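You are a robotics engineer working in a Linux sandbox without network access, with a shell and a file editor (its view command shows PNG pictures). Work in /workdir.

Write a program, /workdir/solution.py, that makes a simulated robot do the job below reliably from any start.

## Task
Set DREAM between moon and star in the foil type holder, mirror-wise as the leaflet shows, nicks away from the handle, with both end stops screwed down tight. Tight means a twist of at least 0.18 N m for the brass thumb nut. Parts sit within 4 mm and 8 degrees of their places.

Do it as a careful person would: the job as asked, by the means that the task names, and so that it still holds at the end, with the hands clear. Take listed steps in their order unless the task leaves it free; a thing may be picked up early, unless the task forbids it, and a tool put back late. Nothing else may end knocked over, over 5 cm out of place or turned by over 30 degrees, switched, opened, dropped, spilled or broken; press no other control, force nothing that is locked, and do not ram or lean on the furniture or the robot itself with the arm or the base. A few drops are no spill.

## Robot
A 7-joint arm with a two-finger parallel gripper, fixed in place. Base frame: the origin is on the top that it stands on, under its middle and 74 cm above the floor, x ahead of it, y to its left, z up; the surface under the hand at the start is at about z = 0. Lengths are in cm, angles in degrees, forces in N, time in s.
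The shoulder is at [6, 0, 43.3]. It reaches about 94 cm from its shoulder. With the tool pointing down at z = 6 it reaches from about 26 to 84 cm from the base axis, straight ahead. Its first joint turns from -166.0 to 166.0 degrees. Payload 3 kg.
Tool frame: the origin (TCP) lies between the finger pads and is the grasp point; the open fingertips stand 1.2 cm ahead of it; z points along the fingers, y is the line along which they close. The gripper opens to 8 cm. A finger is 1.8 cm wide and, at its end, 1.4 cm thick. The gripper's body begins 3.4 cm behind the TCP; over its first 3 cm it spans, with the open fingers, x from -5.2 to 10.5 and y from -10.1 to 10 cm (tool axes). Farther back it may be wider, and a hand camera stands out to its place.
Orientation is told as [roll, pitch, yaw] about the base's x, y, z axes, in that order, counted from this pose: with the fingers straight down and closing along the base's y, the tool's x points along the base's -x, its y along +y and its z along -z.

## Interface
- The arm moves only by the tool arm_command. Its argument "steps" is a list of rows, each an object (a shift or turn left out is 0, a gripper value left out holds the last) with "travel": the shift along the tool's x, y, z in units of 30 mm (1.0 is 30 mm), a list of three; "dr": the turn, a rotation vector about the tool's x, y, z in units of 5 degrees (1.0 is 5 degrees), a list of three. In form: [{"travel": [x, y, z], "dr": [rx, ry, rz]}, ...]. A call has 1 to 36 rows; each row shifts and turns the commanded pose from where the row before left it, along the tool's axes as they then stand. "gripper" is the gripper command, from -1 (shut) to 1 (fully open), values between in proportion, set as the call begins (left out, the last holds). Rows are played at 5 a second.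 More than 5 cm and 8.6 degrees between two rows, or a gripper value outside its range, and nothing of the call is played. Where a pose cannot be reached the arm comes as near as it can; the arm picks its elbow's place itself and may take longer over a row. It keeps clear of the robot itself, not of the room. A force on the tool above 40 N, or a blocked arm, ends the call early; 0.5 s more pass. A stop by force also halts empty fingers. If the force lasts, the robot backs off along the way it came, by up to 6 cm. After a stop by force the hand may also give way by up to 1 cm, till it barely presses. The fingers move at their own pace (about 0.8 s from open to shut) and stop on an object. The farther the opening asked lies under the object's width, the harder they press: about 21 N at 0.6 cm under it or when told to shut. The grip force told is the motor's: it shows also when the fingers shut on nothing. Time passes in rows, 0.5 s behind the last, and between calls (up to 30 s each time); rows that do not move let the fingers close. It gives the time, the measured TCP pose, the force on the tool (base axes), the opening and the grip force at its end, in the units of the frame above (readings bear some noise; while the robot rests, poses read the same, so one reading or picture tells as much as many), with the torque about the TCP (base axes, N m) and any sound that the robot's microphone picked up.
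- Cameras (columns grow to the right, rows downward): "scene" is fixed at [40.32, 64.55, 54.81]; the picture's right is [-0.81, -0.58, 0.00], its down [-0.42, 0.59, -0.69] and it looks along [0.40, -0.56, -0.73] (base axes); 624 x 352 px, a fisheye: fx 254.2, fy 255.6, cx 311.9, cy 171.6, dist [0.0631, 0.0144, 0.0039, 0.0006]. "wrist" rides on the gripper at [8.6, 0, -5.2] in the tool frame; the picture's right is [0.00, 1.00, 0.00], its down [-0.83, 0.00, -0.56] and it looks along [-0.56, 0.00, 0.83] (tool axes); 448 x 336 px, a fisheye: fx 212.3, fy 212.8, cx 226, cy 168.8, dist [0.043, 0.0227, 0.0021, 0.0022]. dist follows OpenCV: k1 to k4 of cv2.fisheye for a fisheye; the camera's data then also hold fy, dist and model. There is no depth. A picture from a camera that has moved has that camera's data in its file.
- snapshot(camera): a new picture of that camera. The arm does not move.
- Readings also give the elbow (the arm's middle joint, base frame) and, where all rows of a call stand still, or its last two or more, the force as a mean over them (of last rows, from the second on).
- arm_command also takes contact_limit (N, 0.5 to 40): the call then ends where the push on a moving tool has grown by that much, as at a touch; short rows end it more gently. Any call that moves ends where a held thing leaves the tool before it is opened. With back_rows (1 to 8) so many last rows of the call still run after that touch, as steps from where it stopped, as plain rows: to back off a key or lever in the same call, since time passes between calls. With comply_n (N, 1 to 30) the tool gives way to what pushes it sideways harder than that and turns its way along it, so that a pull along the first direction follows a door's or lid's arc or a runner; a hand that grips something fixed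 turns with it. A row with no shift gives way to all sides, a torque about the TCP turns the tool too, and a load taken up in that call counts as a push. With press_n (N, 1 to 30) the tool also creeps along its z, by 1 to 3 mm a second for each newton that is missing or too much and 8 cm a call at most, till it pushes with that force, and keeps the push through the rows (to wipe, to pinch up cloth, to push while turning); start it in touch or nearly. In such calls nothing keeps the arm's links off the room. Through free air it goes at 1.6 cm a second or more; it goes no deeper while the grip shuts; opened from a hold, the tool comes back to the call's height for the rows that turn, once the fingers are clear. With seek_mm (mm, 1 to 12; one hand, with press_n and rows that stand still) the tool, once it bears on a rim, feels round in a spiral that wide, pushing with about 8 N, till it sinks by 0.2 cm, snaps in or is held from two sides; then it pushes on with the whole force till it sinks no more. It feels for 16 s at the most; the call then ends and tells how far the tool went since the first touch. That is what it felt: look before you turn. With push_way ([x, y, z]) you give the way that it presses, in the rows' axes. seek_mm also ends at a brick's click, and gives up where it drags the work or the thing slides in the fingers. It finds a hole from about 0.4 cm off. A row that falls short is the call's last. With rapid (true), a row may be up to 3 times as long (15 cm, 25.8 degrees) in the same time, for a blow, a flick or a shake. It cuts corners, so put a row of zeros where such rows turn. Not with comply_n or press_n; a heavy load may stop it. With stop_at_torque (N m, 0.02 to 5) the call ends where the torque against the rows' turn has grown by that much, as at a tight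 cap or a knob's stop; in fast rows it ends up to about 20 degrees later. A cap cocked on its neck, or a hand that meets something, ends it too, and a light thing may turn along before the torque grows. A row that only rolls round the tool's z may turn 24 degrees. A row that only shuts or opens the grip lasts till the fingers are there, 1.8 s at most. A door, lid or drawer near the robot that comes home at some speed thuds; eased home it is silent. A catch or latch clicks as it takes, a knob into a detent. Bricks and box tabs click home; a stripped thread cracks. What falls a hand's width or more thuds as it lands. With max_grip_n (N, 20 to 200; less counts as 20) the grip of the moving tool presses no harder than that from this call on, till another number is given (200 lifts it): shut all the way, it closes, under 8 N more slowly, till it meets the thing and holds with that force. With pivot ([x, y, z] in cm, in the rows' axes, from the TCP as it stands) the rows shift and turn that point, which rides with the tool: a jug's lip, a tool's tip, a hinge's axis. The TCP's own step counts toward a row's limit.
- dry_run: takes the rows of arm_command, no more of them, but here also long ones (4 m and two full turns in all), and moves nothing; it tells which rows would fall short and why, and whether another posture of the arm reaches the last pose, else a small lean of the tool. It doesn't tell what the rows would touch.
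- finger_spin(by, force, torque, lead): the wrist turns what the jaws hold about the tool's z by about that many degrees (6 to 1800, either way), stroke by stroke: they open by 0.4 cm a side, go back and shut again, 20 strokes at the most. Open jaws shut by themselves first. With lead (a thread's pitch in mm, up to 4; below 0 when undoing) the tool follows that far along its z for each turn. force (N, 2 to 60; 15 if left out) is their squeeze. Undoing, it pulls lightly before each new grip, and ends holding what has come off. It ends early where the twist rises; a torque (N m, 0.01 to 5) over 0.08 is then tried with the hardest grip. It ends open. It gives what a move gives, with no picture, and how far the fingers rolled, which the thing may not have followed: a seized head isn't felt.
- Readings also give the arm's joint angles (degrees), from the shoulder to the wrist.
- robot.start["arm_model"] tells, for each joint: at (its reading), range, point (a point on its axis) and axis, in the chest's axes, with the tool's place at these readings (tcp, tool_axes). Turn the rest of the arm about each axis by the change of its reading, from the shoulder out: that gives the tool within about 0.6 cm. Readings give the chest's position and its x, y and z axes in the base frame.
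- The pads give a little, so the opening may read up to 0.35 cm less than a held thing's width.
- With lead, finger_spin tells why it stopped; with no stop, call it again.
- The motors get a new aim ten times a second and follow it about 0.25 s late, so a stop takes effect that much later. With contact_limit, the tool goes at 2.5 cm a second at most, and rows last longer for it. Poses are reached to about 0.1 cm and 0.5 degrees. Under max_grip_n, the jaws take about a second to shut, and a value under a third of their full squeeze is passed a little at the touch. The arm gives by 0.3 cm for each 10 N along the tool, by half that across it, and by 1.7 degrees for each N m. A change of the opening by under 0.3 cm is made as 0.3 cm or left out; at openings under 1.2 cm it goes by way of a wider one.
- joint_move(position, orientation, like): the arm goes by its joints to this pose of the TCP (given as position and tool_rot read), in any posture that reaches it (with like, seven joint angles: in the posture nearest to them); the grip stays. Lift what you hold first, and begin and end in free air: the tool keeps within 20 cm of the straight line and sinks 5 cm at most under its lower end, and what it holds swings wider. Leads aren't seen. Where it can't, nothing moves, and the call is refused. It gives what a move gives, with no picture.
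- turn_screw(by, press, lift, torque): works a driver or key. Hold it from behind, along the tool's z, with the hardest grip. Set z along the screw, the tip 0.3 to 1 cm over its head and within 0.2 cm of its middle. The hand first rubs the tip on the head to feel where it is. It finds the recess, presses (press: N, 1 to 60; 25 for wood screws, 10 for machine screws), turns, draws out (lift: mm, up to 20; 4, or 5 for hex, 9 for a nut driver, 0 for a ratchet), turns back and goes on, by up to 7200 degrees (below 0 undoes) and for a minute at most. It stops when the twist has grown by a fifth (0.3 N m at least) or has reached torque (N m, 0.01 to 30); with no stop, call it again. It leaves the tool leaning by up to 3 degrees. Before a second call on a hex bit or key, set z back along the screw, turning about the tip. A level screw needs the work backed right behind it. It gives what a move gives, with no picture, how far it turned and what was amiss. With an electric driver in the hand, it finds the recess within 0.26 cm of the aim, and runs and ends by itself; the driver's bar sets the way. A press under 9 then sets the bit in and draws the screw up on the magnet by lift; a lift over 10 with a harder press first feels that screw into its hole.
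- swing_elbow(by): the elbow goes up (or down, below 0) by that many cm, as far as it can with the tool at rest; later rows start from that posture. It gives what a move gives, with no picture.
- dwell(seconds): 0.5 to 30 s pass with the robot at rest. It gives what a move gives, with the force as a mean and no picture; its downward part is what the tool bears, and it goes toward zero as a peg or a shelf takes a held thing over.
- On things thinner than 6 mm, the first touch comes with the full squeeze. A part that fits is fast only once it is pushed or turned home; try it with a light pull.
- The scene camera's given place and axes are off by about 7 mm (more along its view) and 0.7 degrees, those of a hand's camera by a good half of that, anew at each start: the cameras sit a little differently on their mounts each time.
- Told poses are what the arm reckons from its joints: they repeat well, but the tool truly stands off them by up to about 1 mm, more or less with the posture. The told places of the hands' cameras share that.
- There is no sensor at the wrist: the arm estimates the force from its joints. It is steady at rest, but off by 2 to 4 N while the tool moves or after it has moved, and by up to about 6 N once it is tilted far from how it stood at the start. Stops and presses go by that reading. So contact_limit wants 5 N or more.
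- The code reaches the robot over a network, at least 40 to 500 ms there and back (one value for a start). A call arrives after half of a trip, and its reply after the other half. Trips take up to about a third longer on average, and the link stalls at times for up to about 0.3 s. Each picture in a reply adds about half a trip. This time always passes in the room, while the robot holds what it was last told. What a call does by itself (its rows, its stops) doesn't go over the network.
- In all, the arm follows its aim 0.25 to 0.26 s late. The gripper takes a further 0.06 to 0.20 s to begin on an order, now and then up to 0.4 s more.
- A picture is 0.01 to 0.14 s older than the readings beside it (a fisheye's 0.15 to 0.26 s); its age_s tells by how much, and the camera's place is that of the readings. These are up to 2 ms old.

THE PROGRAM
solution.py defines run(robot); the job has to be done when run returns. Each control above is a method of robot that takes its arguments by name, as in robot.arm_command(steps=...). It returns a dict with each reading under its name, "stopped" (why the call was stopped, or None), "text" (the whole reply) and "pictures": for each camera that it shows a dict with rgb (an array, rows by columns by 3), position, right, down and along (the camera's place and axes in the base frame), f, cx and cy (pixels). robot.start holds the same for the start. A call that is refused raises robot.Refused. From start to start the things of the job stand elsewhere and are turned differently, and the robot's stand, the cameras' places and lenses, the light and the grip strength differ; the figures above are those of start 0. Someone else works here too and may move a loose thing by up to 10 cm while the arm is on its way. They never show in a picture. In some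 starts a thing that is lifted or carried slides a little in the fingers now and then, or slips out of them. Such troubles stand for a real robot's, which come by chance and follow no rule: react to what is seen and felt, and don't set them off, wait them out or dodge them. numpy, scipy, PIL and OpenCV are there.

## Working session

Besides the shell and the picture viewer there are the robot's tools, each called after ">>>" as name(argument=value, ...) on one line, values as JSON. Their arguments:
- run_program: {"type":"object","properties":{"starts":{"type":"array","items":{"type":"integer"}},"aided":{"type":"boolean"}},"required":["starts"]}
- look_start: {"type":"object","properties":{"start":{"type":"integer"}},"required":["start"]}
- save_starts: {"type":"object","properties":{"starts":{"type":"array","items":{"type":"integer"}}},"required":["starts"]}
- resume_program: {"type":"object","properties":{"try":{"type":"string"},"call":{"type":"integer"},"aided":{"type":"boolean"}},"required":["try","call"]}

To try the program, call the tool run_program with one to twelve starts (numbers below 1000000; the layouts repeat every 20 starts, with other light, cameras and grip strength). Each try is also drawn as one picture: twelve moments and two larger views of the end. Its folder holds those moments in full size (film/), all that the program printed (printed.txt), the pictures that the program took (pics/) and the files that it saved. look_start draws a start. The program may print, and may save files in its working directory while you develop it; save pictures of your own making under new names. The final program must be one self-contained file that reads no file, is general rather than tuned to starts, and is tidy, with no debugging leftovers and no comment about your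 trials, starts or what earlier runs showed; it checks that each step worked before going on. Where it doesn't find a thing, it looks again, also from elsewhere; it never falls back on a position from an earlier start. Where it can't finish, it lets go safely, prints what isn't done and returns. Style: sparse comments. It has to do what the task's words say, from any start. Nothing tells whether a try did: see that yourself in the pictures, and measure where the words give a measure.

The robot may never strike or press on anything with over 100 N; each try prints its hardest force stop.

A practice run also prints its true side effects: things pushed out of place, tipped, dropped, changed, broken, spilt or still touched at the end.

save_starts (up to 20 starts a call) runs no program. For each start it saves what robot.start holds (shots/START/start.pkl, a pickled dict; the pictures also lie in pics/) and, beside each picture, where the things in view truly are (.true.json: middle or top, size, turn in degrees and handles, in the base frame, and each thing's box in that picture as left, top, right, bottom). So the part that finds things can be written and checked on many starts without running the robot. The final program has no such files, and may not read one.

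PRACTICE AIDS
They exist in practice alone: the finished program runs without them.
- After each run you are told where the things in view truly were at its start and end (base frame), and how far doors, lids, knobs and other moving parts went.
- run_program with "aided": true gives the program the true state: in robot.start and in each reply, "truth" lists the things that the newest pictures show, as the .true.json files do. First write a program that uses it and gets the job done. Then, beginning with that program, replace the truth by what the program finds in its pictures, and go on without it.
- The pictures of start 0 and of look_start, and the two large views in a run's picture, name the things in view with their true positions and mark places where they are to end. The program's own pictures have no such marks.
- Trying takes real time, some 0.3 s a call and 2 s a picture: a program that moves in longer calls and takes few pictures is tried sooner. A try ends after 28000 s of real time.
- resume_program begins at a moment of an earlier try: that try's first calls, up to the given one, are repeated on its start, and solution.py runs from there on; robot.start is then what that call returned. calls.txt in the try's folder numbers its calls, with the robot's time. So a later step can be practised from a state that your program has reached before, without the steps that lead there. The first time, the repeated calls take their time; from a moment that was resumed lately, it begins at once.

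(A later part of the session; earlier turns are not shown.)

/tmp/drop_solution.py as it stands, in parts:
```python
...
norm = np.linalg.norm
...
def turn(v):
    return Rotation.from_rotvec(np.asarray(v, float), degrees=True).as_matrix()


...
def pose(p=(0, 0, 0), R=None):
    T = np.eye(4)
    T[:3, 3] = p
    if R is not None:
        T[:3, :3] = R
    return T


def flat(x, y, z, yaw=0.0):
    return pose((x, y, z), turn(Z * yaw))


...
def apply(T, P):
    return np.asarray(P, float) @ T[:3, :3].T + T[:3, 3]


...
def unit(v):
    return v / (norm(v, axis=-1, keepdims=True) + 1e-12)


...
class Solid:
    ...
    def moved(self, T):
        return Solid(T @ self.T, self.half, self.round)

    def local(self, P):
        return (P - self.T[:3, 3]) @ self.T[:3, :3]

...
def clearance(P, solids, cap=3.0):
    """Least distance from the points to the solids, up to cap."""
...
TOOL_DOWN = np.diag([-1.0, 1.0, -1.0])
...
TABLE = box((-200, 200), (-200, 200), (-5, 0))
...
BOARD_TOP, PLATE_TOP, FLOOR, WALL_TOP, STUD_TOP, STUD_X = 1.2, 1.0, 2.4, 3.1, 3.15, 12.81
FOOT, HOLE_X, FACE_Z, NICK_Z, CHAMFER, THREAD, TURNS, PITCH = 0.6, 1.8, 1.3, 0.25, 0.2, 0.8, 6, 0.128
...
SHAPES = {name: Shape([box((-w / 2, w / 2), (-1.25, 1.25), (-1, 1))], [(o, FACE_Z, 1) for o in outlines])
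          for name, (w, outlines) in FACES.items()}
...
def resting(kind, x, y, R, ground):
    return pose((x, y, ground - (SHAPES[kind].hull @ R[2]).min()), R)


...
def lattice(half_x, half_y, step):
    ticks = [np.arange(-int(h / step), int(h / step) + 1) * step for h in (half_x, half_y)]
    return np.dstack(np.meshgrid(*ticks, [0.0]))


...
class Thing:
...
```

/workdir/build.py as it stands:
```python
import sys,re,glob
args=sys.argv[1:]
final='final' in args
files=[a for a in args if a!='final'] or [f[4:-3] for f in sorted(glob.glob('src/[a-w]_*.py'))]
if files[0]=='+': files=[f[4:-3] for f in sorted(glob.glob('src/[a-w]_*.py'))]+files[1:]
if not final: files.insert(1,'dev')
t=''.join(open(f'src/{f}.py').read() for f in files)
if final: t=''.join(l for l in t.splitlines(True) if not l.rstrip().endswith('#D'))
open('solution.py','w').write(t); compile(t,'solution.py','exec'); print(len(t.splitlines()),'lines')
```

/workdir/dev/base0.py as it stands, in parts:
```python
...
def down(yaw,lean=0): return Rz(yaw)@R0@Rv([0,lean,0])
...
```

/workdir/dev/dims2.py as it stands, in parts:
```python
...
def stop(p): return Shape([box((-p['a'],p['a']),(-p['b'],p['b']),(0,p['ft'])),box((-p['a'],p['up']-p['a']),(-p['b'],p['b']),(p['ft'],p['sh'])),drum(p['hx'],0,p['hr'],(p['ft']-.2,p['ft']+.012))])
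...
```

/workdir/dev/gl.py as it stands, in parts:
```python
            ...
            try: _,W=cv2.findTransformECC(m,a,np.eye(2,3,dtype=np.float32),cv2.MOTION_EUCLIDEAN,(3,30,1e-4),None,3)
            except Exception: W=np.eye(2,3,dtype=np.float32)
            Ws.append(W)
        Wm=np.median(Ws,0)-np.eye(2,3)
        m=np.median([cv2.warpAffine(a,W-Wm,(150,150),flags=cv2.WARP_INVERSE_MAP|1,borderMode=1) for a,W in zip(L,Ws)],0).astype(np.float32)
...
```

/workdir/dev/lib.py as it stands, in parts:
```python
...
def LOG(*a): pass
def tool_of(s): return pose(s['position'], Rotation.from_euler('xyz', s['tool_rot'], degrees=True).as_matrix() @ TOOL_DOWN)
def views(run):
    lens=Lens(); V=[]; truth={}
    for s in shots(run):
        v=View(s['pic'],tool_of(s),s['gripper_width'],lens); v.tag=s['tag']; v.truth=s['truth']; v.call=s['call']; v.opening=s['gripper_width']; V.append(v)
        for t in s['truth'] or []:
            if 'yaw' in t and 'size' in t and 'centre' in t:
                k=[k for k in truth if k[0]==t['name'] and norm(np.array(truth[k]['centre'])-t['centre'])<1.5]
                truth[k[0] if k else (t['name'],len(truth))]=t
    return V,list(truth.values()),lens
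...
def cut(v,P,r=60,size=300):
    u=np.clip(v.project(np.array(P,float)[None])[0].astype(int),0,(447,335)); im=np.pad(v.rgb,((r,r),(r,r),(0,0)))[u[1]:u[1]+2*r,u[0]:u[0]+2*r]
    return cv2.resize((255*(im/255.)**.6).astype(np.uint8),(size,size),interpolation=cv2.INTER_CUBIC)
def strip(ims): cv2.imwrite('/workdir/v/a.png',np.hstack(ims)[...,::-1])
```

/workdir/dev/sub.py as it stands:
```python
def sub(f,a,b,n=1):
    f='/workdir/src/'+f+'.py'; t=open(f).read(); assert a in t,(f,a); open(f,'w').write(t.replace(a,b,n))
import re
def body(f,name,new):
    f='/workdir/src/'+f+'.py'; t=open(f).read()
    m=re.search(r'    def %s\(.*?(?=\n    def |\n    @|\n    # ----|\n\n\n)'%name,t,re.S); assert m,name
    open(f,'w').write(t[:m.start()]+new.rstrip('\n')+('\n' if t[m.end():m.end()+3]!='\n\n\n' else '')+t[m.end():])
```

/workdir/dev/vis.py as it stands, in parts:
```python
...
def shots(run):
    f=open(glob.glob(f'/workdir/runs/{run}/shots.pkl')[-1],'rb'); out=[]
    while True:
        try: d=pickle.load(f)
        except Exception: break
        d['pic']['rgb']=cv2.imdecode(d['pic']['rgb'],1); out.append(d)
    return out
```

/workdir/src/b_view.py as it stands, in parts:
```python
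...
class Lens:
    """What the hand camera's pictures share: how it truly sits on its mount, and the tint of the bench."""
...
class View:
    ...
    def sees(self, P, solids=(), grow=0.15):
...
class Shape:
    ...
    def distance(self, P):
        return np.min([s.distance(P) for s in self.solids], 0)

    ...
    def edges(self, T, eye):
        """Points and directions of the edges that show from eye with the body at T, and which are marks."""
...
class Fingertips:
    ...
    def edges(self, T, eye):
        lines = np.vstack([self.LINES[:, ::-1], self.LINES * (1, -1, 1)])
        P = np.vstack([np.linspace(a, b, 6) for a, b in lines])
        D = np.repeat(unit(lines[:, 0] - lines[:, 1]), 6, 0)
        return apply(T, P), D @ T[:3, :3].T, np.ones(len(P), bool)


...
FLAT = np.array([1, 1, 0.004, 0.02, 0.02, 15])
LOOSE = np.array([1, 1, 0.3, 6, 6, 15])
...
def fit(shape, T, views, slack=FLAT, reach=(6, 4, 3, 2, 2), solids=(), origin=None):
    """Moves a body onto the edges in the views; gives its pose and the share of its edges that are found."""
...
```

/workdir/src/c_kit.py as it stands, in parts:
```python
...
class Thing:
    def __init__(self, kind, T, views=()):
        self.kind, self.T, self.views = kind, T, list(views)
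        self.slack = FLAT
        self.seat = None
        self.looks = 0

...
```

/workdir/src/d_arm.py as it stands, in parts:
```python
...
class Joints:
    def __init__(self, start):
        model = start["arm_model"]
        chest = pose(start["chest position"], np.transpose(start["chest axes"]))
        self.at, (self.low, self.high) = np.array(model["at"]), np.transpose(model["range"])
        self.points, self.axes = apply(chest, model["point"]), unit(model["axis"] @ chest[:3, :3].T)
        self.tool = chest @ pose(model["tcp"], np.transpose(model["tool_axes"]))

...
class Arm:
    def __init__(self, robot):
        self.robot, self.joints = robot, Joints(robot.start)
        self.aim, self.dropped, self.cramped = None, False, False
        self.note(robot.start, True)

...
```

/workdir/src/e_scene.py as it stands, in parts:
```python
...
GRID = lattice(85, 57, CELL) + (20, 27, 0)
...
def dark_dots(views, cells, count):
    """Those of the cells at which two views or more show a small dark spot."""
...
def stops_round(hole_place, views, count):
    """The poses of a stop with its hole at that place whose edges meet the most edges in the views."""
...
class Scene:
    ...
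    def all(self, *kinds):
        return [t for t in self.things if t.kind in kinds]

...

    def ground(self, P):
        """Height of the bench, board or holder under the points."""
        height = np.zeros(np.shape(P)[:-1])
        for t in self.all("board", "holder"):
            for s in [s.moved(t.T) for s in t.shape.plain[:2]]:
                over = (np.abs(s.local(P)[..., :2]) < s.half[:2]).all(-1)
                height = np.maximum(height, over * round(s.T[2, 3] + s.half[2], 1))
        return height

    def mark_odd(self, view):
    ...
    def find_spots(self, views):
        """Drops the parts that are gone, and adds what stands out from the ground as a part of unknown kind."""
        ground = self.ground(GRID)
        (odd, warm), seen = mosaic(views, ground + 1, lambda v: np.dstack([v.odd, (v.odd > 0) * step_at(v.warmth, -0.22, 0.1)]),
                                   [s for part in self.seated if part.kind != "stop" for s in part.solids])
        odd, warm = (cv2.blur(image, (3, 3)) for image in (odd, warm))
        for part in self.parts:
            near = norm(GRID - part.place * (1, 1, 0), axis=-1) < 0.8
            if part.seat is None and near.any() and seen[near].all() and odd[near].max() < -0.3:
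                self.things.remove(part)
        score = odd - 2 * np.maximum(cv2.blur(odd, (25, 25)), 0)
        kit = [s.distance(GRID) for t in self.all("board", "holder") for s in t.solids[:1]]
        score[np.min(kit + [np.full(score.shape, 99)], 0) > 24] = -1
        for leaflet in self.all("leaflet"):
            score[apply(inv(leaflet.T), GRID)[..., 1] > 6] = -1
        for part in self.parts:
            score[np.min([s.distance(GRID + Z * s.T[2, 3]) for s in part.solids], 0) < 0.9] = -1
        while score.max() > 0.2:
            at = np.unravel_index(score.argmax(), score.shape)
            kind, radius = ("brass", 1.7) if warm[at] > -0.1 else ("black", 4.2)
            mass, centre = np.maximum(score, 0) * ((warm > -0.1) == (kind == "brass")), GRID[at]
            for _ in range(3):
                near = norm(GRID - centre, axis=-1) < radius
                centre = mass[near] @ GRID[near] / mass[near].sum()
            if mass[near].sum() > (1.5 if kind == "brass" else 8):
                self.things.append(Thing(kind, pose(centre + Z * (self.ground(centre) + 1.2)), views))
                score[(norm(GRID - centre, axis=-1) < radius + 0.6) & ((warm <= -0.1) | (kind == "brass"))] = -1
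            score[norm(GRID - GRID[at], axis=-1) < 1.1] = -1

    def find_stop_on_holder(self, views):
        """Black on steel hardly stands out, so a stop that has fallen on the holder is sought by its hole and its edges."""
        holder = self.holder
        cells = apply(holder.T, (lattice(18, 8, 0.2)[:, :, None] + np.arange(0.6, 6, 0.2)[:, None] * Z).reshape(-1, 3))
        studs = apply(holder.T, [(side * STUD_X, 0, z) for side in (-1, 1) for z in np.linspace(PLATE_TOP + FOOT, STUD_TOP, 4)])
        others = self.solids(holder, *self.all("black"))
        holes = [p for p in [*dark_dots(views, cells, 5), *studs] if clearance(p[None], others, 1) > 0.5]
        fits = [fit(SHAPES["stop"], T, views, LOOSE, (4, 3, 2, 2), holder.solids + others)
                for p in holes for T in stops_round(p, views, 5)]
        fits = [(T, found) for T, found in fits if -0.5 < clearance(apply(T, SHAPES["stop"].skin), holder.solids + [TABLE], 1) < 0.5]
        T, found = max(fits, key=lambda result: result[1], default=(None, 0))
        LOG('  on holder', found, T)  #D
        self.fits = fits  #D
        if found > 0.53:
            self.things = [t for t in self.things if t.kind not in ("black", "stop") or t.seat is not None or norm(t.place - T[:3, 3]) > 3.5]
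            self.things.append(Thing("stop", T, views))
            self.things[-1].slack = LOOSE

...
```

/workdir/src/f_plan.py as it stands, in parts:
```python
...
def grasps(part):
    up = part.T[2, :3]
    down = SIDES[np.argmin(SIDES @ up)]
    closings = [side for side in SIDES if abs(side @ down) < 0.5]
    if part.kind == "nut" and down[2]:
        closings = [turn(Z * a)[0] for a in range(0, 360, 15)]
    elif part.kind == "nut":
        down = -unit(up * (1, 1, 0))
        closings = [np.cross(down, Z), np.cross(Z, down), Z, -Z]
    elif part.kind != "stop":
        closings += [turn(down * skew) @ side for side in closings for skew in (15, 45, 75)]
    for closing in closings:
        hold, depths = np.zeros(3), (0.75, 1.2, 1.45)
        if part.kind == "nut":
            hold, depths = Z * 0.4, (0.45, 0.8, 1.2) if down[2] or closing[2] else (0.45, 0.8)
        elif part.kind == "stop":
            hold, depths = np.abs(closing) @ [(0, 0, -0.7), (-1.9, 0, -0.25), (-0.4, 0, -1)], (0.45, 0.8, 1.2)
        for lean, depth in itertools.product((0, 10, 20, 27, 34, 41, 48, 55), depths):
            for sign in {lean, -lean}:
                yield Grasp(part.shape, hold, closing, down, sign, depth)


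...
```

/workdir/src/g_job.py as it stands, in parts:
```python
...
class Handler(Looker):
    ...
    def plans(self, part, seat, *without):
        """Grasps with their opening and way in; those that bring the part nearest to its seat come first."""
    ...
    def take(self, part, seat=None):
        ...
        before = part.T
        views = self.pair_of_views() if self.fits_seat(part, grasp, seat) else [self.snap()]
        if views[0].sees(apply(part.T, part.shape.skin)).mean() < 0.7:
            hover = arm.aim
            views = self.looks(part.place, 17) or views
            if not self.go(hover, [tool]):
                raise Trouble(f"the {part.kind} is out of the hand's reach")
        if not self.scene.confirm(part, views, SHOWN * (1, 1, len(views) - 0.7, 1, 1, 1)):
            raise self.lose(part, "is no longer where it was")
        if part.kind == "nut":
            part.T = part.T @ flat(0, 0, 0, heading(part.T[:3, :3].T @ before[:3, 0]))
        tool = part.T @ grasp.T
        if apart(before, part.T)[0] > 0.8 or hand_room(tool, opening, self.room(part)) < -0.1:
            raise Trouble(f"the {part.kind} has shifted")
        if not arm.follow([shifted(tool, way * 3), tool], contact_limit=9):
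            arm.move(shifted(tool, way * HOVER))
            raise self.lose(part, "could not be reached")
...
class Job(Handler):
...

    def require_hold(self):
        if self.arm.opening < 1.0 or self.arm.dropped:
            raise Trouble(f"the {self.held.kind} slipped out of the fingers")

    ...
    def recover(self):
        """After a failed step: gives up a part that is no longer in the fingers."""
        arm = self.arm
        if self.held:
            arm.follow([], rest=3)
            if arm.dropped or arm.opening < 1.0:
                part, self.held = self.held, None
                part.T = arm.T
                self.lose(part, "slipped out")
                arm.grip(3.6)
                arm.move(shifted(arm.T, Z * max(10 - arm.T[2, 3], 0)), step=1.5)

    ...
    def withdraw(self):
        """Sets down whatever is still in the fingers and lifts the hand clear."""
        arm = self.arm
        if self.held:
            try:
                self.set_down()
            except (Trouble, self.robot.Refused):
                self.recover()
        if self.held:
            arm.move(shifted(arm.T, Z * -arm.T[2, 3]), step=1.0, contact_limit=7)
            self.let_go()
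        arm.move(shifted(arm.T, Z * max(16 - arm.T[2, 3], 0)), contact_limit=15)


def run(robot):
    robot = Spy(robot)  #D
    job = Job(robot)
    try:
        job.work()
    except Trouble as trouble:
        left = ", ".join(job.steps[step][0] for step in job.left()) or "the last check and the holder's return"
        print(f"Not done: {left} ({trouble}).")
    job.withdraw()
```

>>> run_program(starts=[122,137,138,128,129,131], aided=true)

```text
start 122: the program ran to its end; ended at 2695 s after 1743 calls; force stops 0; side effects: none; picture: runs/022_start122/film.png
truly, at the start (base frame, cm): foil type holder middle [33.0, 30.0, 1.7], turned 0.0 degrees; star ornament middle [70.5, 15.5, 1.2], turned 172.0 degrees; brass letter m middle [-1.2, 32.8, 2.4], turned 176.0 degrees; brass letter a middle [62.7, 21.0, 2.4], turned -1.0 degrees; brass letter e middle [5.8, 32.0, 2.4], turned -1.0 degrees; brass letter r middle [-5.4, 26.6, 2.4], turned -13.0 degrees; brass letter d middle [72.6, 28.6, 2.4], turned -79.0 degrees; moon ornament middle [1.5, 25.8, 2.4], turned 80.0 degrees; black end stop middle [-3.1, 39.8, 2.5], turned 86.0 degrees; black end stop middle [64.5, 35.7, 2.5], turned 80.0 degrees; brass thumb nut middle [-9.5, 42.0, 1.0], turned 93.0 degrees; brass thumb nut middle [63.2, 47.6, 1.0], turned 126.0 degrees; foil type leaflet middle [38.2, 56.6, 13.3], turned -1.0 degrees; brass letter k middle [8.5, 24.9, 2.4], turned -7.0 degrees; first type board middle [2.4, 33.2, 0.6], turned -7.0 degrees
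truly, at the end (base frame, cm): foil type holder middle [35.1, 32.8, 1.7], turned 1.0 degrees; star ornament middle [28.6, 28.7, 3.6], turned 1.0 degrees; brass letter m middle [31.2, 28.8, 3.6], turned 1.0 degrees; brass letter a middle [33.6, 28.9, 3.6], turned 0.0 degrees; brass letter e middle [35.7, 28.8, 3.6], turned 1.0 degrees; brass letter r middle [24.7, 28.6, 2.9], turned -5.0 degrees; brass letter d middle [40.0, 29.0, 3.6], turned 1.0 degrees; moon ornament middle [42.0, 29.0, 3.6], turned 1.0 degrees; black end stop middle [24.2, 28.6, 2.3], turned -180.0 degrees; black end stop middle [46.2, 29.1, 2.3], turned 0.0 degrees; brass thumb nut middle [22.4, 28.7, 2.7], turned 130.0 degrees; brass thumb nut middle [47.9, 29.1, 2.7], turned -133.0 degrees; first type board middle [2.4, 33.2, 0.6], turned -7.0 degrees; brass letter k middle [8.5, 24.9, 2.4], turned -7.0 degrees; foil type leaflet middle [38.2, 56.6, 13.3], turned -1.0 degrees
Not done [10] the R is not to be found

start 137: the program ran to its end; ended at 2111 s after 1264 calls; force stops 0; side effects: none; picture: runs/022_start137/film.png
truly, at the start (base frame, cm): foil type holder middle [43.0, 30.0, 1.7], turned 0.0 degrees; star ornament middle [86.7, 19.0, 1.2], turned -38.0 degrees; brass letter m middle [6.7, 30.8, 2.4], turned 176.0 degrees; brass letter a middle [67.1, 25.1, 2.4], turned -8.0 degrees; brass letter e middle [13.6, 30.0, 2.4], turned -1.0 degrees; brass letter r middle [2.4, 24.6, 2.4], turned -13.0 degrees; brass letter d middle [74.2, 29.7, 2.4], turned -179.0 degrees; moon ornament middle [9.4, 23.8, 2.4], turned 80.0 degrees; black end stop middle [6.3, 38.7, 2.5], turned -7.0 degrees; black end stop middle [69.9, 39.5, 2.5], turned -2.0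 degrees; brass thumb nut middle [10.7, 47.5, 1.0], turned 98.0 degrees; brass thumb nut middle [61.7, 28.5, 1.2], turned -115.0 degrees; dollar coin middle [18.0, 79.0, 18.1], turned -90.0 degrees; foil type leaflet middle [42.7, 57.5, 13.3], turned 4.0 degrees; dollar coin middle [18.0, 85.0, 18.1], turned -90.0 degrees; first type board middle [10.2, 31.2, 0.6], turned -7.0 degrees
truly, at the end (base frame, cm): foil type holder middle [43.0, 29.9, 1.7], turned 0.0 degrees; star ornament middle [86.7, 19.0, 1.2], turned -38.0 degrees; brass letter m middle [6.7, 30.8, 2.4], turned 176.0 degrees; brass letter a middle [67.2, 25.1, 2.4], turned -8.0 degrees; brass letter e middle [13.6, 30.0, 2.4], turned -1.0 degrees; brass letter r middle [2.4, 24.6, 2.4], turned -13.0 degrees; brass letter d middle [74.3, 29.7, 2.4], turned -179.0 degrees; moon ornament middle [9.4, 23.8, 2.4], turned 80.0 degrees; black end stop middle [32.0, 26.0, 2.3], turned -180.0 degrees; black end stop middle [54.1, 26.1, 2.3], turned 1.0 degrees; brass thumb nut middle [53.9, 26.7, 2.7], turned -131.0 degrees; brass thumb nut middle [30.3, 25.9, 2.7], turned 138.0 degrees; brass letter p middle [74.2, 24.8, 2.4], turned -5.0 degrees; brass letter l middle [70.9, 31.7, 2.4], turned -179.0 degrees; second type board middle [74.5, 32.3, 0.6], turned -2.0 degrees
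Not done [3, 4, 5, 6, 7, 8, 9, 10] the nut is not to be found

start 138: the program ran to its end; ended at 479 s after 288 calls; force stops 0; side effects: none; picture: runs/022_start138/film.png
truly, at the start (base frame, cm): foil type holder middle [43.0, 30.0, 1.7], turned 0.0 degrees; star ornament middle [61.6, 20.7, 1.3], turned 89.0 degrees; brass letter m middle [11.3, 30.3, 2.4], turned -177.0 degrees; brass letter a middle [68.8, 23.4, 2.4], turned 4.0 degrees; brass letter e middle [19.1, 31.1, 2.4], turned -101.0 degrees; brass letter r middle [7.9, 23.6, 2.4], turned -6.0 degrees; brass letter d middle [78.0, 30.0, 2.4], turned -91.0 degrees; moon ornament middle [14.9, 23.6, 2.4], turned 87.0 degrees; black end stop middle [7.4, 39.3, 2.5], turned -150.0 degrees; black end stop middle [68.5, 38.1, 2.5], turned 10.0 degrees; brass thumb nut middle [14.5, 48.5, 1.0], turned 132.0 degrees; brass thumb nut middle [83.2, 30.1, 2.2], turned 141.0 degrees; foil type leaflet middle [42.0, 60.2, 13.3], turned 0.0 degrees; brass letter l middle [71.1, 30.6, 2.4], turned -167.0 degrees; brass letter k middle [21.9, 23.7, 2.4], turned 0.0 degrees; second type board middle [74.4, 32.0, 0.6], turned 10.0 degrees
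truly, at the end (base frame, cm): foil type holder middle [43.0, 30.0, 1.7], turned 0.0 degrees; star ornament middle [61.6, 20.7, 1.3], turned 89.0 degrees; brass letter m middle [11.3, 30.3, 2.4], turned -177.0 degrees; brass letter a middle [68.8, 23.4, 2.4], turned 4.0 degrees; brass letter e middle [19.1, 31.1, 2.4], turned -101.0 degrees; brass letter r middle [7.9, 23.6, 2.4], turned -6.0 degrees; brass letter d middle [78.0, 30.0, 2.4], turned -91.0 degrees; moon ornament middle [14.9, 23.6, 2.4], turned 87.0 degrees; black end stop middle [53.1, 30.3, 2.8], turned -148.0 degrees; black end stop middle [54.0, 26.1, 2.3], turned 0.0 degrees; brass thumb nut middle [14.5, 48.5, 1.0], turned 132.0 degrees; brass thumb nut middle [83.2, 30.1, 2.2], turned 141.0 degrees; brass letter l middle [71.1, 30.6, 2.4], turned -167.0 degrees; brass letter p middle [75.7, 24.6, 2.4], turned 7.0 degrees; second type board middle [74.4, 32.0, 0.6], turned 10.0 degrees; brass letter k middle [21.9, 23.7, 2.4], turned 0.0 degrees
Not done [1, 2, 3, 4, 5, 6, 7, 8, 9, 10] the stop is out of the hand's reach

start 128: the program ran to its end; ended at 2292 s after 1357 calls; force stops 0; side effects: none; picture: runs/022_start128/film.png
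truly, at the start (base frame, cm): foil type holder middle [33.0, 30.0, 1.7], turned 0.0 degrees; star ornament middle [63.2, 17.3, 1.2], turned -87.0 degrees; brass letter m middle [-3.2, 30.7, 2.4], turned 179.0 degrees; brass letter a middle [57.0, 25.5, 2.4], turned -6.0 degrees; brass letter e middle [2.4, 31.2, 2.4], turned -104.0 degrees; brass letter r middle [-7.1, 24.3, 2.4], turned -10.0 degrees; brass letter d middle [67.5, 32.2, 2.4], turned -84.0 degrees; moon ornament middle [-0.1, 23.8, 2.4], turned 83.0 degrees; black end stop middle [-6.1, 40.1, 2.5], turned 114.0 degrees; black end stop middle [59.2, 40.0, 2.5], turned 0.0 degrees; brass thumb nut middle [-2.6, 48.5, 1.0], turned -154.0 degrees; brass thumb nut middle [77.8, 43.7, 1.0], turned -71.0 degrees; brass letter p middle [64.0, 25.5, 2.4], turned -3.0 degrees; brass letter l middle [60.5, 32.2, 2.4], turned -177.0 degrees; second type board middle [64.0, 33.0, 0.6], turned 0.0 degrees
truly, at the end (base frame, cm): foil type holder middle [33.5, 30.3, 1.7], turned 0.0 degrees; star ornament middle [26.9, 26.5, 3.6], turned 0.0 degrees; brass letter m middle [29.4, 26.5, 3.6], turned 0.0 degrees; brass letter a middle [31.8, 26.4, 3.6], turned 0.0 degrees; brass letter e middle [34.1, 26.4, 3.6], turned 0.0 degrees; brass letter r middle [36.1, 26.4, 3.6], turned 0.0 degrees; brass letter d middle [38.3, 26.3, 3.6], turned 0.0 degrees; moon ornament middle [40.3, 26.3, 3.6], turned 0.0 degrees; black end stop middle [22.4, 26.5, 2.3], turned 179.0 degrees; black end stop middle [44.5, 26.3, 2.3], turned 0.0 degrees; brass thumb nut middle [20.7, 26.5, 2.7], turned -25.0 degrees; brass thumb nut middle [46.2, 26.3, 2.7], turned 24.0 degrees; brass letter k middle [6.9, 23.4, 2.4], turned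 -4.0 degrees; brass letter l middle [60.5, 32.2, 2.4], turned -177.0 degrees; foil type leaflet middle [36.2, 60.0, 13.3], turned 0.0 degrees; brass letter p middle [64.0, 25.5, 2.4], turned -3.0 degrees

start 129: the program ran to its end; ended at 383 s after 194 calls; force stops 0; side effects: none; picture: runs/022_start129/film.png
truly, at the start (base frame, cm): foil type holder middle [33.0, 30.0, 1.7], turned 0.0 degrees; star ornament middle [56.0, 19.1, 1.2], turned -33.0 degrees; brass letter m middle [-3.6, 32.9, 2.4], turned -179.0 degrees; brass letter a middle [57.7, 26.0, 2.4], turned -9.0 degrees; brass letter e middle [3.4, 32.7, 2.4], turned 4.0 degrees; brass letter r middle [-7.3, 26.3, 2.4], turned -8.0 degrees; brass letter d middle [68.5, 32.2, 2.4], turned -87.0 degrees; moon ornament middle [-0.3, 26.1, 2.4], turned 85.0 degrees; black end stop middle [-7.2, 41.7, 2.5], turned -174.0 degrees; black end stop middle [60.6, 40.4, 2.5], turned -3.0 degrees; brass thumb nut middle [3.4, 40.9, 2.2], turned 64.0 degrees; brass thumb nut middle [76.4, 36.7, 2.2], turned 15.0 degrees; brass letter p middle [64.7, 25.6, 2.4], turned -6.0 degrees; brass letter l middle [61.5, 32.5, 2.4], turned -180.0 degrees; second type board middle [65.1, 33.1, 0.6], turned -3.0 degrees
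truly, at the end (base frame, cm): foil type holder middle [35.6, 32.9, 1.7], turned -1.0 degrees; star ornament middle [56.0, 19.1, 1.2], turned -33.0 degrees; brass letter m middle [-3.6, 32.9, 2.4], turned -179.0 degrees; brass letter a middle [57.7, 26.0, 2.4], turned -9.0 degrees; brass letter e middle [3.4, 32.7, 2.4], turned 4.0 degrees; brass letter r middle [-7.3, 26.3, 2.4], turned -8.0 degrees; brass letter d middle [68.5, 32.2, 2.4], turned -87.0 degrees; moon ornament middle [-0.3, 26.1, 2.4], turned 85.0 degrees; black end stop middle [-7.2, 41.7, 2.5], turned -174.0 degrees; black end stop middle [25.4, 29.7, 3.4], turned -41.0 degrees; brass thumb nut middle [3.4, 40.9, 2.2], turned 64.0 degrees; brass thumb nut middle [76.4, 36.7, 2.2], turned 15.0 degrees; brass letter k middle [6.7, 25.9, 2.4], turned -2.0 degrees; foil type leaflet middle [32.4, 59.1, 13.3], turned 3.0 degrees; first type board middle [-0.1, 33.6, 0.6], turned -2.0 degrees; brass letter l middle [61.5, 32.5, 2.4], turned -180.0 degrees
Not done [0, 1, 2, 3, 4, 5, 6, 7, 8, 9, 10] the stop is out of the hand's reach

start 131: the program ran to its end; ended at 561 s after 313 calls; force stops 1, the hardest at 40 N; side effects: none; picture: runs/022_start131/film.png
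truly, at the start (base frame, cm): foil type holder middle [28.0, 30.0, 1.7], turned 0.0 degrees; star ornament middle [69.3, 19.7, 2.4], turned 67.0 degrees; brass letter m middle [-9.0, 32.1, 2.4], turned -179.0 degrees; brass letter a middle [52.9, 20.9, 2.4], turned 0.0 degrees; brass letter e middle [-3.4, 31.2, 2.4], turned -57.0 degrees; brass letter r middle [-12.8, 25.5, 2.4], turned -8.0 degrees; brass letter d middle [59.9, 29.5, 2.4], turned 69.0 degrees; moon ornament middle [-5.8, 25.2, 2.4], turned 85.0 degrees; black end stop middle [-12.6, 41.3, 2.5], turned 101.0 degrees; black end stop middle [53.5, 35.6, 2.5], turned 6.0 degrees; brass thumb nut middle [-3.3, 38.1, 2.2], turned 49.0 degrees; brass thumb nut middle [70.8, 41.5, 1.3], turned 94.0 degrees; brass letter p middle [59.9, 21.7, 2.4], turned 3.0 degrees; brass letter l middle [55.7, 28.0, 2.4], turned -171.0 degrees; second type board middle [59.0, 29.1, 0.6], turned 6.0 degrees
truly, at the end (base frame, cm): foil type holder middle [29.1, 36.0, 1.7], turned -4.0 degrees; star ornament middle [69.3, 19.7, 2.4], turned 67.0 degrees; brass letter m middle [-9.0, 32.1, 2.4], turned -179.0 degrees; brass letter a middle [52.9, 20.9, 2.4], turned 0.0 degrees; brass letter e middle [-3.4, 31.2, 2.4], turned -57.0 degrees; brass letter r middle [-12.8, 25.5, 2.4], turned -8.0 degrees; brass letter d middle [59.9, 29.5, 2.4], turned 69.0 degrees; moon ornament middle [-5.8, 25.2, 2.4], turned 85.0 degrees; black end stop middle [38.9, 35.4, 3.0], turned 49.0 degrees; black end stop middle [39.8, 31.2, 2.3], turned -3.0 degrees; brass thumb nut middle [-3.3, 38.1, 2.2], turned 49.0 degrees; brass thumb nut middle [70.8, 41.5, 1.3], turned 94.0 degrees; brass letter l middle [55.7, 28.0, 2.4],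 turned -171.0 degrees; foil type leaflet middle [25.8, 57.5, 13.3], turned 1.0 degrees; second type board middle [59.0, 29.1, 0.6], turned 6.0 degrees; brass letter p middle [59.9, 21.7, 2.4], turned 3.0 degrees
Not done [1, 2, 3, 4, 5, 6, 7, 8, 9, 10] the stop is out of the hand's reach
```

```bash
cd /workdir && python3 build.py > /dev/null; dev/sm 022_ | sed "s/!dropped on purpose@[0-9]* //g; s/is no longer where it was/gone/g; s/is out of hand's reach/noreach/g; s/is not to be found/nf/g; s/dry@[0-9x]* //g; s/POSTURE@[0-9x]* //g" | cut -c1-520
cat > dev/k4.py <<'EOF'
from lib import *
ims=[]
for run,P in (('022_start122',(24.7,28.6,2.9)),('022_start137',(53.9,26.7,2.7)),('022_start138',(53.1,30.3,2.8)),('022_start129',(25.4,29.7,3.4)),('022_start131',(38.9,35.4,3.0))):
    P=np.array(P); S=[s for s in shots(run)][-(45 if '122' in run or '137' in run else 4):]; lens=Lens()
    V=[View(s['pic'],tool_of(s),s['gripper_width'],lens) for s in S]
    V=sorted([v for v in V if v.sees(P+lattice(2,2,1).reshape(-1,3)).mean()>.8],key=lambda v:norm(v.eye-P))
    ims.append(cut(V[0],P,80,260))
strip(ims)
EOF
cd dev; python3 k4.py; for r in 129 131 138; do grep "on holder\| stop [0-9]" ../runs/022_start$r/log.txt | tail -1 | cut -c1-140; done
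```

```text
022_start122 drag@55 DROP@84 down@111 B0.7@138x2 stop@166 down@180 DROP@200 down@227 stop@273 DROP@287 B1.1@340 nut@568 DROP@578 B0.8@639 B0.9@646 B0.7@653 B0.9@659 B0.8@666 B0.9@670 B0.8@677 B0.9@682x3 nut@792 down@802 star@840 M@872 DROP@886 down@912 A@948 down@959 DROP@979 down@1011x2 E@1065 moon@1097 D@1129 down@1139 DROP@1159 !R nf@1224 !R nf@1294x7 !R nf@1681x2
022_start128 drag@56 DROP@85 down@112 stop@158 down@172 DROP@192 down@219 stop@265 DROP@279 !arm stopped in row 5: held thing left tool; commanded pose is @311 down@378x2 nut@531 down@542 DROP@562 down@635 nut@765 DROP@779 !star did not come up@809 down@858 !arm stopped in row 15: held thing left tool; commanded pose is@874 down@902 star@940 !arm stopped in row 10: held thing left tool; commanded pose is@951 DROP@989 down@1018 M@1056 A@1088 E@1122 !arm stopped in row 11: arm was blocked (arm near robot's body)@1135
022_start129 drag@61 DROP@90 !stop noreach@103x11
022_start131 drag@61 FORCE40@67 drag@78 DROP@107 down@134 B0.7@164x2 stop@194 DROP@209 !stop noreach@222x11
022_start137 DROP@73 down@101 stop@145 DROP@159 !stop noreach@172 down@195 stop@241 DROP@255 down@358 B0.7@388 B0.8@395 nut@479 !nut nf@552x12
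022_start138 DROP@70 down@97 B0.7@127 B0.6@134 stop@157 DROP@171 !stop noreach@184x6 !stop gone@242 !stop noreach@251x4
193|119   on holder 0.86 <[25.44,29.62,3.33] yaw -40.5 up [-0.27,0.25,0.93]>
312|122   on holder 0.84 <[39.78,31.19,2.31] yaw -3.3 up [0.01,0.02,1.0]>
287|136   on holder 0.56 <[53.98,25.96,2.75] yaw 1.4 up [0.05,-0.17,0.98]>
```

View /workdir/v/a.png

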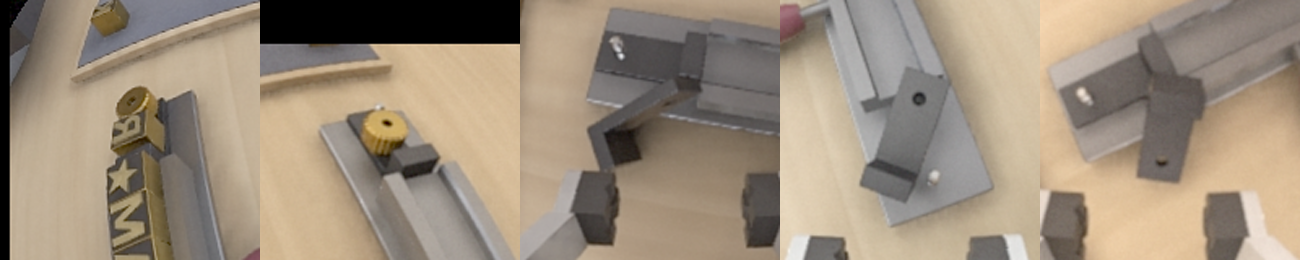

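```bash
cd /workdir/dev && cat > e5.py <<'EOF'
from sub import *
body('e_scene','find_stop_on_holder','''    def find_stop_on_holder(self, views):
        """Black on steel hardly stands out, so a stop that has fallen on the holder is sought by its hole and its edges."""
        holder, shape = self.holder, SHAPES["stop"]
        cells = apply(holder.T, (lattice(18, 8, 0.2)[:, :, None] + np.arange(0.6, 6, 0.2)[:, None] * Z).reshape(-1, 3))
        studs = apply(holder.T, [(side * STUD_X, 0, z) for side in (-1, 1) for z in np.linspace(PLATE_TOP + FOOT, STUD_TOP, 4)])
        solids = holder.solids + [s for part in self.seated for s in part.solids]
        fits = [fit(shape, T, views, LOOSE, (4, 3, 2, 2), solids)
                for place in [*dark_dots(views, cells, 5), *studs] for T in stops_round(place, views, 5)]
        fits = [(T, found) for T, found in fits if abs(clearance(apply(T, shape.skin), solids + [TABLE], 1)) < 0.5
                and all(norm(stop.place - T[:3, 3]) > 2 for stop in self.all("stop"))]
        T, found = max(fits, key=lambda result: result[1], default=(None, 0))
        LOG('  on holder', found, T)  #D
        self.fits = fits  #D
        if found > 0.53:
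            self.things = [t for t in self.things if t.kind != "black" or norm(t.place - T[:3, 3]) > 4]
            self.things.append(Thing("stop", T, views, LOOSE))
''')
sub('c_kit','''    def __init__(self, kind, T, views=()):
        self.kind, self.T, self.views = kind, T, list(views)
        self.slack = FLAT
''','''    def __init__(self, kind, T, views=(), slack=FLAT):
        self.kind, self.T, self.views, self.slack = kind, T, list(views), slack
''')
body('e_scene','ground','''    def ground(self, P):
        """Height of the bench, board, holder or fitted stop's foot under the points."""
        height = np.zeros(np.shape(P)[:-1])
        feet = [t.solids[0] for t in self.seated if t.kind == "stop"]
        for s in feet + [s.moved(t.T) for t in self.all("board", "holder") for s in t.shape.plain[:2]]:
            over = (np.abs(s.local(P)[..., :2]) < s.half[:2]).all(-1)
            height = np.maximum(height, over * round(s.T[2, 3] + s.half[2], 1))
        return height
''')
sub('e_scene','''            score[np.min([s.distance(GRID + Z * s.T[2, 3]) for s in part.solids], 0) < 0.9] = -1
''','''            covered = np.min([s.distance(GRID + Z * s.T[2, 3]) for s in part.solids], 0) < 0.9
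            score[covered & ((warm < 0.3) | (part.kind != "stop"))] = -1
''')
sub('f_plan','''        hold, depths = np.zeros(3), (0.75, 1.2, 1.45)
        if part.kind == "nut":
            hold, depths = Z * 0.4, (0.45, 0.8, 1.2) if down[2] or closing[2] else (0.45, 0.8)
        elif part.kind == "stop":
            hold, depths = np.abs(closing) @ [(0, 0, -0.7), (-1.9, 0, -0.25), (-0.4, 0, -1)], (0.45, 0.8, 1.2)
        for lean, depth in itertools.product((0, 10, 20, 27, 34, 41, 48, 55), depths):
''','''        holds, depths = [np.zeros(3)], (0.75, 1.2, 1.45)
        if part.kind == "nut":
            holds, depths = [Z * 0.4], (0.45, 0.8, 1.2) if down[2] or closing[2] else (0.45, 0.8)
        elif part.kind == "stop":
            holds, depths = [np.abs(closing) @ [(0, 0, -0.7), (-1.9, 0, -0.25), (-0.4, 0, -1)]], (0.45, 0.8, 1.2)
            if part.slack is LOOSE and not closing[0]:
                holds += [np.array([x, 0, -1]) for x in (0, 1.8)]
        for hold, lean, depth in itertools.product(holds, (0, 10, 20, 27, 34, 41, 48, 55), depths):
''')
EOF
python3 e5.py; cat > k5.py <<'EOF'
from lib import *
class A: T=pose((30,30,20),TOOL_DOWN)
j=Job.__new__(Job); j.scene=Scene(); j.held=None; j.arm=A()
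j.scene.things=[Thing('holder',flat(35.6,29.02,0,-1))]
u=unit(np.array([-.27,.25,.93])); x=turn(Z*-40.5)[:,0]; x=unit(x-Z*(x@u)/u[2])
p=Thing('stop',pose((25.44,29.62,3.33),np.column_stack([x,np.cross(u,x),u])),(),LOOSE); j.scene.things.append(p)
for g,o,w in itertools.islice(j.plans(p,None),4): print(g.T[:3,3],g.closing,g.lean,o,w)
for sl in (FLAT,LOOSE):
  p=Thing('stop',resting('stop',45,12,turn(Y*159.3),0),(),sl); j.scene.things[1]=p
  print('tent',[(g.T[:3,3].round(1).tolist(),g.closing.tolist(),g.lean) for g,o,w in itertools.islice(j.plans(p,None),4)])
EOF
python3 k5.py; cd ..; N=12 W=230 dev/lg 022_start128 1124 1160 '  id \|  mv [0-9]* .* w [0-9.]*$\|gripper\|confirm\|hold'; dev/sm 022_start128 | cut -c560-900
```

```text
[ 2.69  0.   -0.2 ] [0. 1. 0.] 48 3.3 [ 0.18 -0.14  0.97]
[ 2.78  0.   -0.31] [0. 1. 0.] 55 3.3 [ 0.22 -0.18  0.96]
[ 2.69  0.   -0.2 ] [-0. -1. -0.] -48 3.3 [ 0.18 -0.14  0.97]
[ 2.78  0.   -0.31] [-0. -1. -0.] -55 3.3 [ 0.22 -0.18  0.96]
tent []
tent []
1124|237 take moon <[0.02,23.83,2.2] yaw 85.8> close [0.0,1.0,0.0] lean 20 [0.5,0.0,1.36] 3.90
1135|238   mv 12 [-5.58,30.26,10.78] [0.83,0.15,-0.2] [-2.7, 5.5, 62.2] F [-0.1,-0.2,-1.2] w 3.90 stopped in row 11: the arm was blocked (arm near the robot's body); th ASTRAY
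1135|238 TROUBLE the arm stopped in row 11: the arm was blocked (arm near the robot's body)
1137|239 POSTURE [97.0,13.0,12.0,145.0,-3.0,26.0,48.0] [53.0,21.0,47.0,139.0,-22.0,38.0,32.0] 5
1138|239   now [53.0,21.0,46.0,140.0,-22.0,38.0,32.0] [0.0,0.01,0.03,-0.01,-0.1,0.14]
1140|239 take moon <[0.02,23.83,2.2] yaw 85.8> close [0.0,1.0,0.0] lean 20 [0.5,0.0,1.36] 3.90
1155|240   mv 2 [-0.03,24.27,3.49] [-0.15,-0.09,-0.04] [0.0, 20.0, 84.8] F [0.1,0.0,0.4] w 3.90 {'contact_limit': 9}
1156|240   grip 2.50 26.30
ol; commanded pose is@951 DROP@989 !dropped on purpose@990 down@1018 M@1056 A@1088 E@1122 !arm stopped in row 11: arm was blocked (arm near robot's body)@1135 POSTURE@1137 moon@1178 D@1210 down@1228 DROP@1248 !dropped on purpose@1249 down@1274x2 R@1327 LINE@1333 drag@1335 LINE@1356
```

```bash
cd /workdir/dev && cat > e6.py <<'EOF'
from sub import *
sub('f_plan','''            if part.slack is LOOSE and not closing[0]:
                holds += [np.array([x, 0, -1]) for x in (0, 1.8)]
''','''            if part.slack is LOOSE or down[2] > 0:
                holds += [(-2.6, 0, 0.3)] if closing[0] else [(-2.9, 0, 0), (0, 0, -1), (1.8, 0, -1)]
''')
sub('g_job','''    def require_hold(self):
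        if self.arm.opening < 1.0 or self.arm.dropped:
''','''    def slipped(self):
        return self.arm.dropped or self.arm.opening < min(1.0, self.grasp.width / 2)

    def require_hold(self):
        if self.slipped():
''')
sub('g_job','if arm.dropped or arm.opening < 1.0:','if self.slipped():')
t=open('/workdir/src/g_job.py').read()
t=t.replace('''    except Trouble as trouble:
        left =''','''    except Exception as trouble:
        LOG('END', __import__('traceback').format_exc()[-600:])  #D
        left =''').replace('''            except (Trouble, self.robot.Refused):
                self.recover()
        if self.held:''','''            except Exception:
                self.recover()
        if self.held:''')
open('/workdir/src/g_job.py','w').write(t)
EOF
python3 e6.py; sed -i "s/turn(Y\*159.3)/turn(Z*(100 if sl is FLAT else 250))@turn(Y*159.3)/" k5.py; python3 k5.py | cut -c1-200; cd ..; python3 build.py + x_drop
```

```text
[-2.59  0.    1.1 ] [-1. -0. -0.] 0 2.58 [-0.14  0.13  0.98]
[-2.59  0.    1.1 ] [1. 0. 0.] 0 2.58 [-0.14  0.13  0.98]
[-2.59  0.    1.5 ] [-1. -0. -0.] 0 2.58 [-0.14  0.13  0.98]
[-2.59  0.14  1.09] [-1. -0. -0.] 10 2.58 [-0.08  0.19  0.98]
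tent [([0.5, 0.0, -2.1], [-0.0, -1.0, -0.0], 27)]
tent [([0.5, 0.0, -2.1], [-0.0, -1.0, -0.0], 27)]
2208 lines
```

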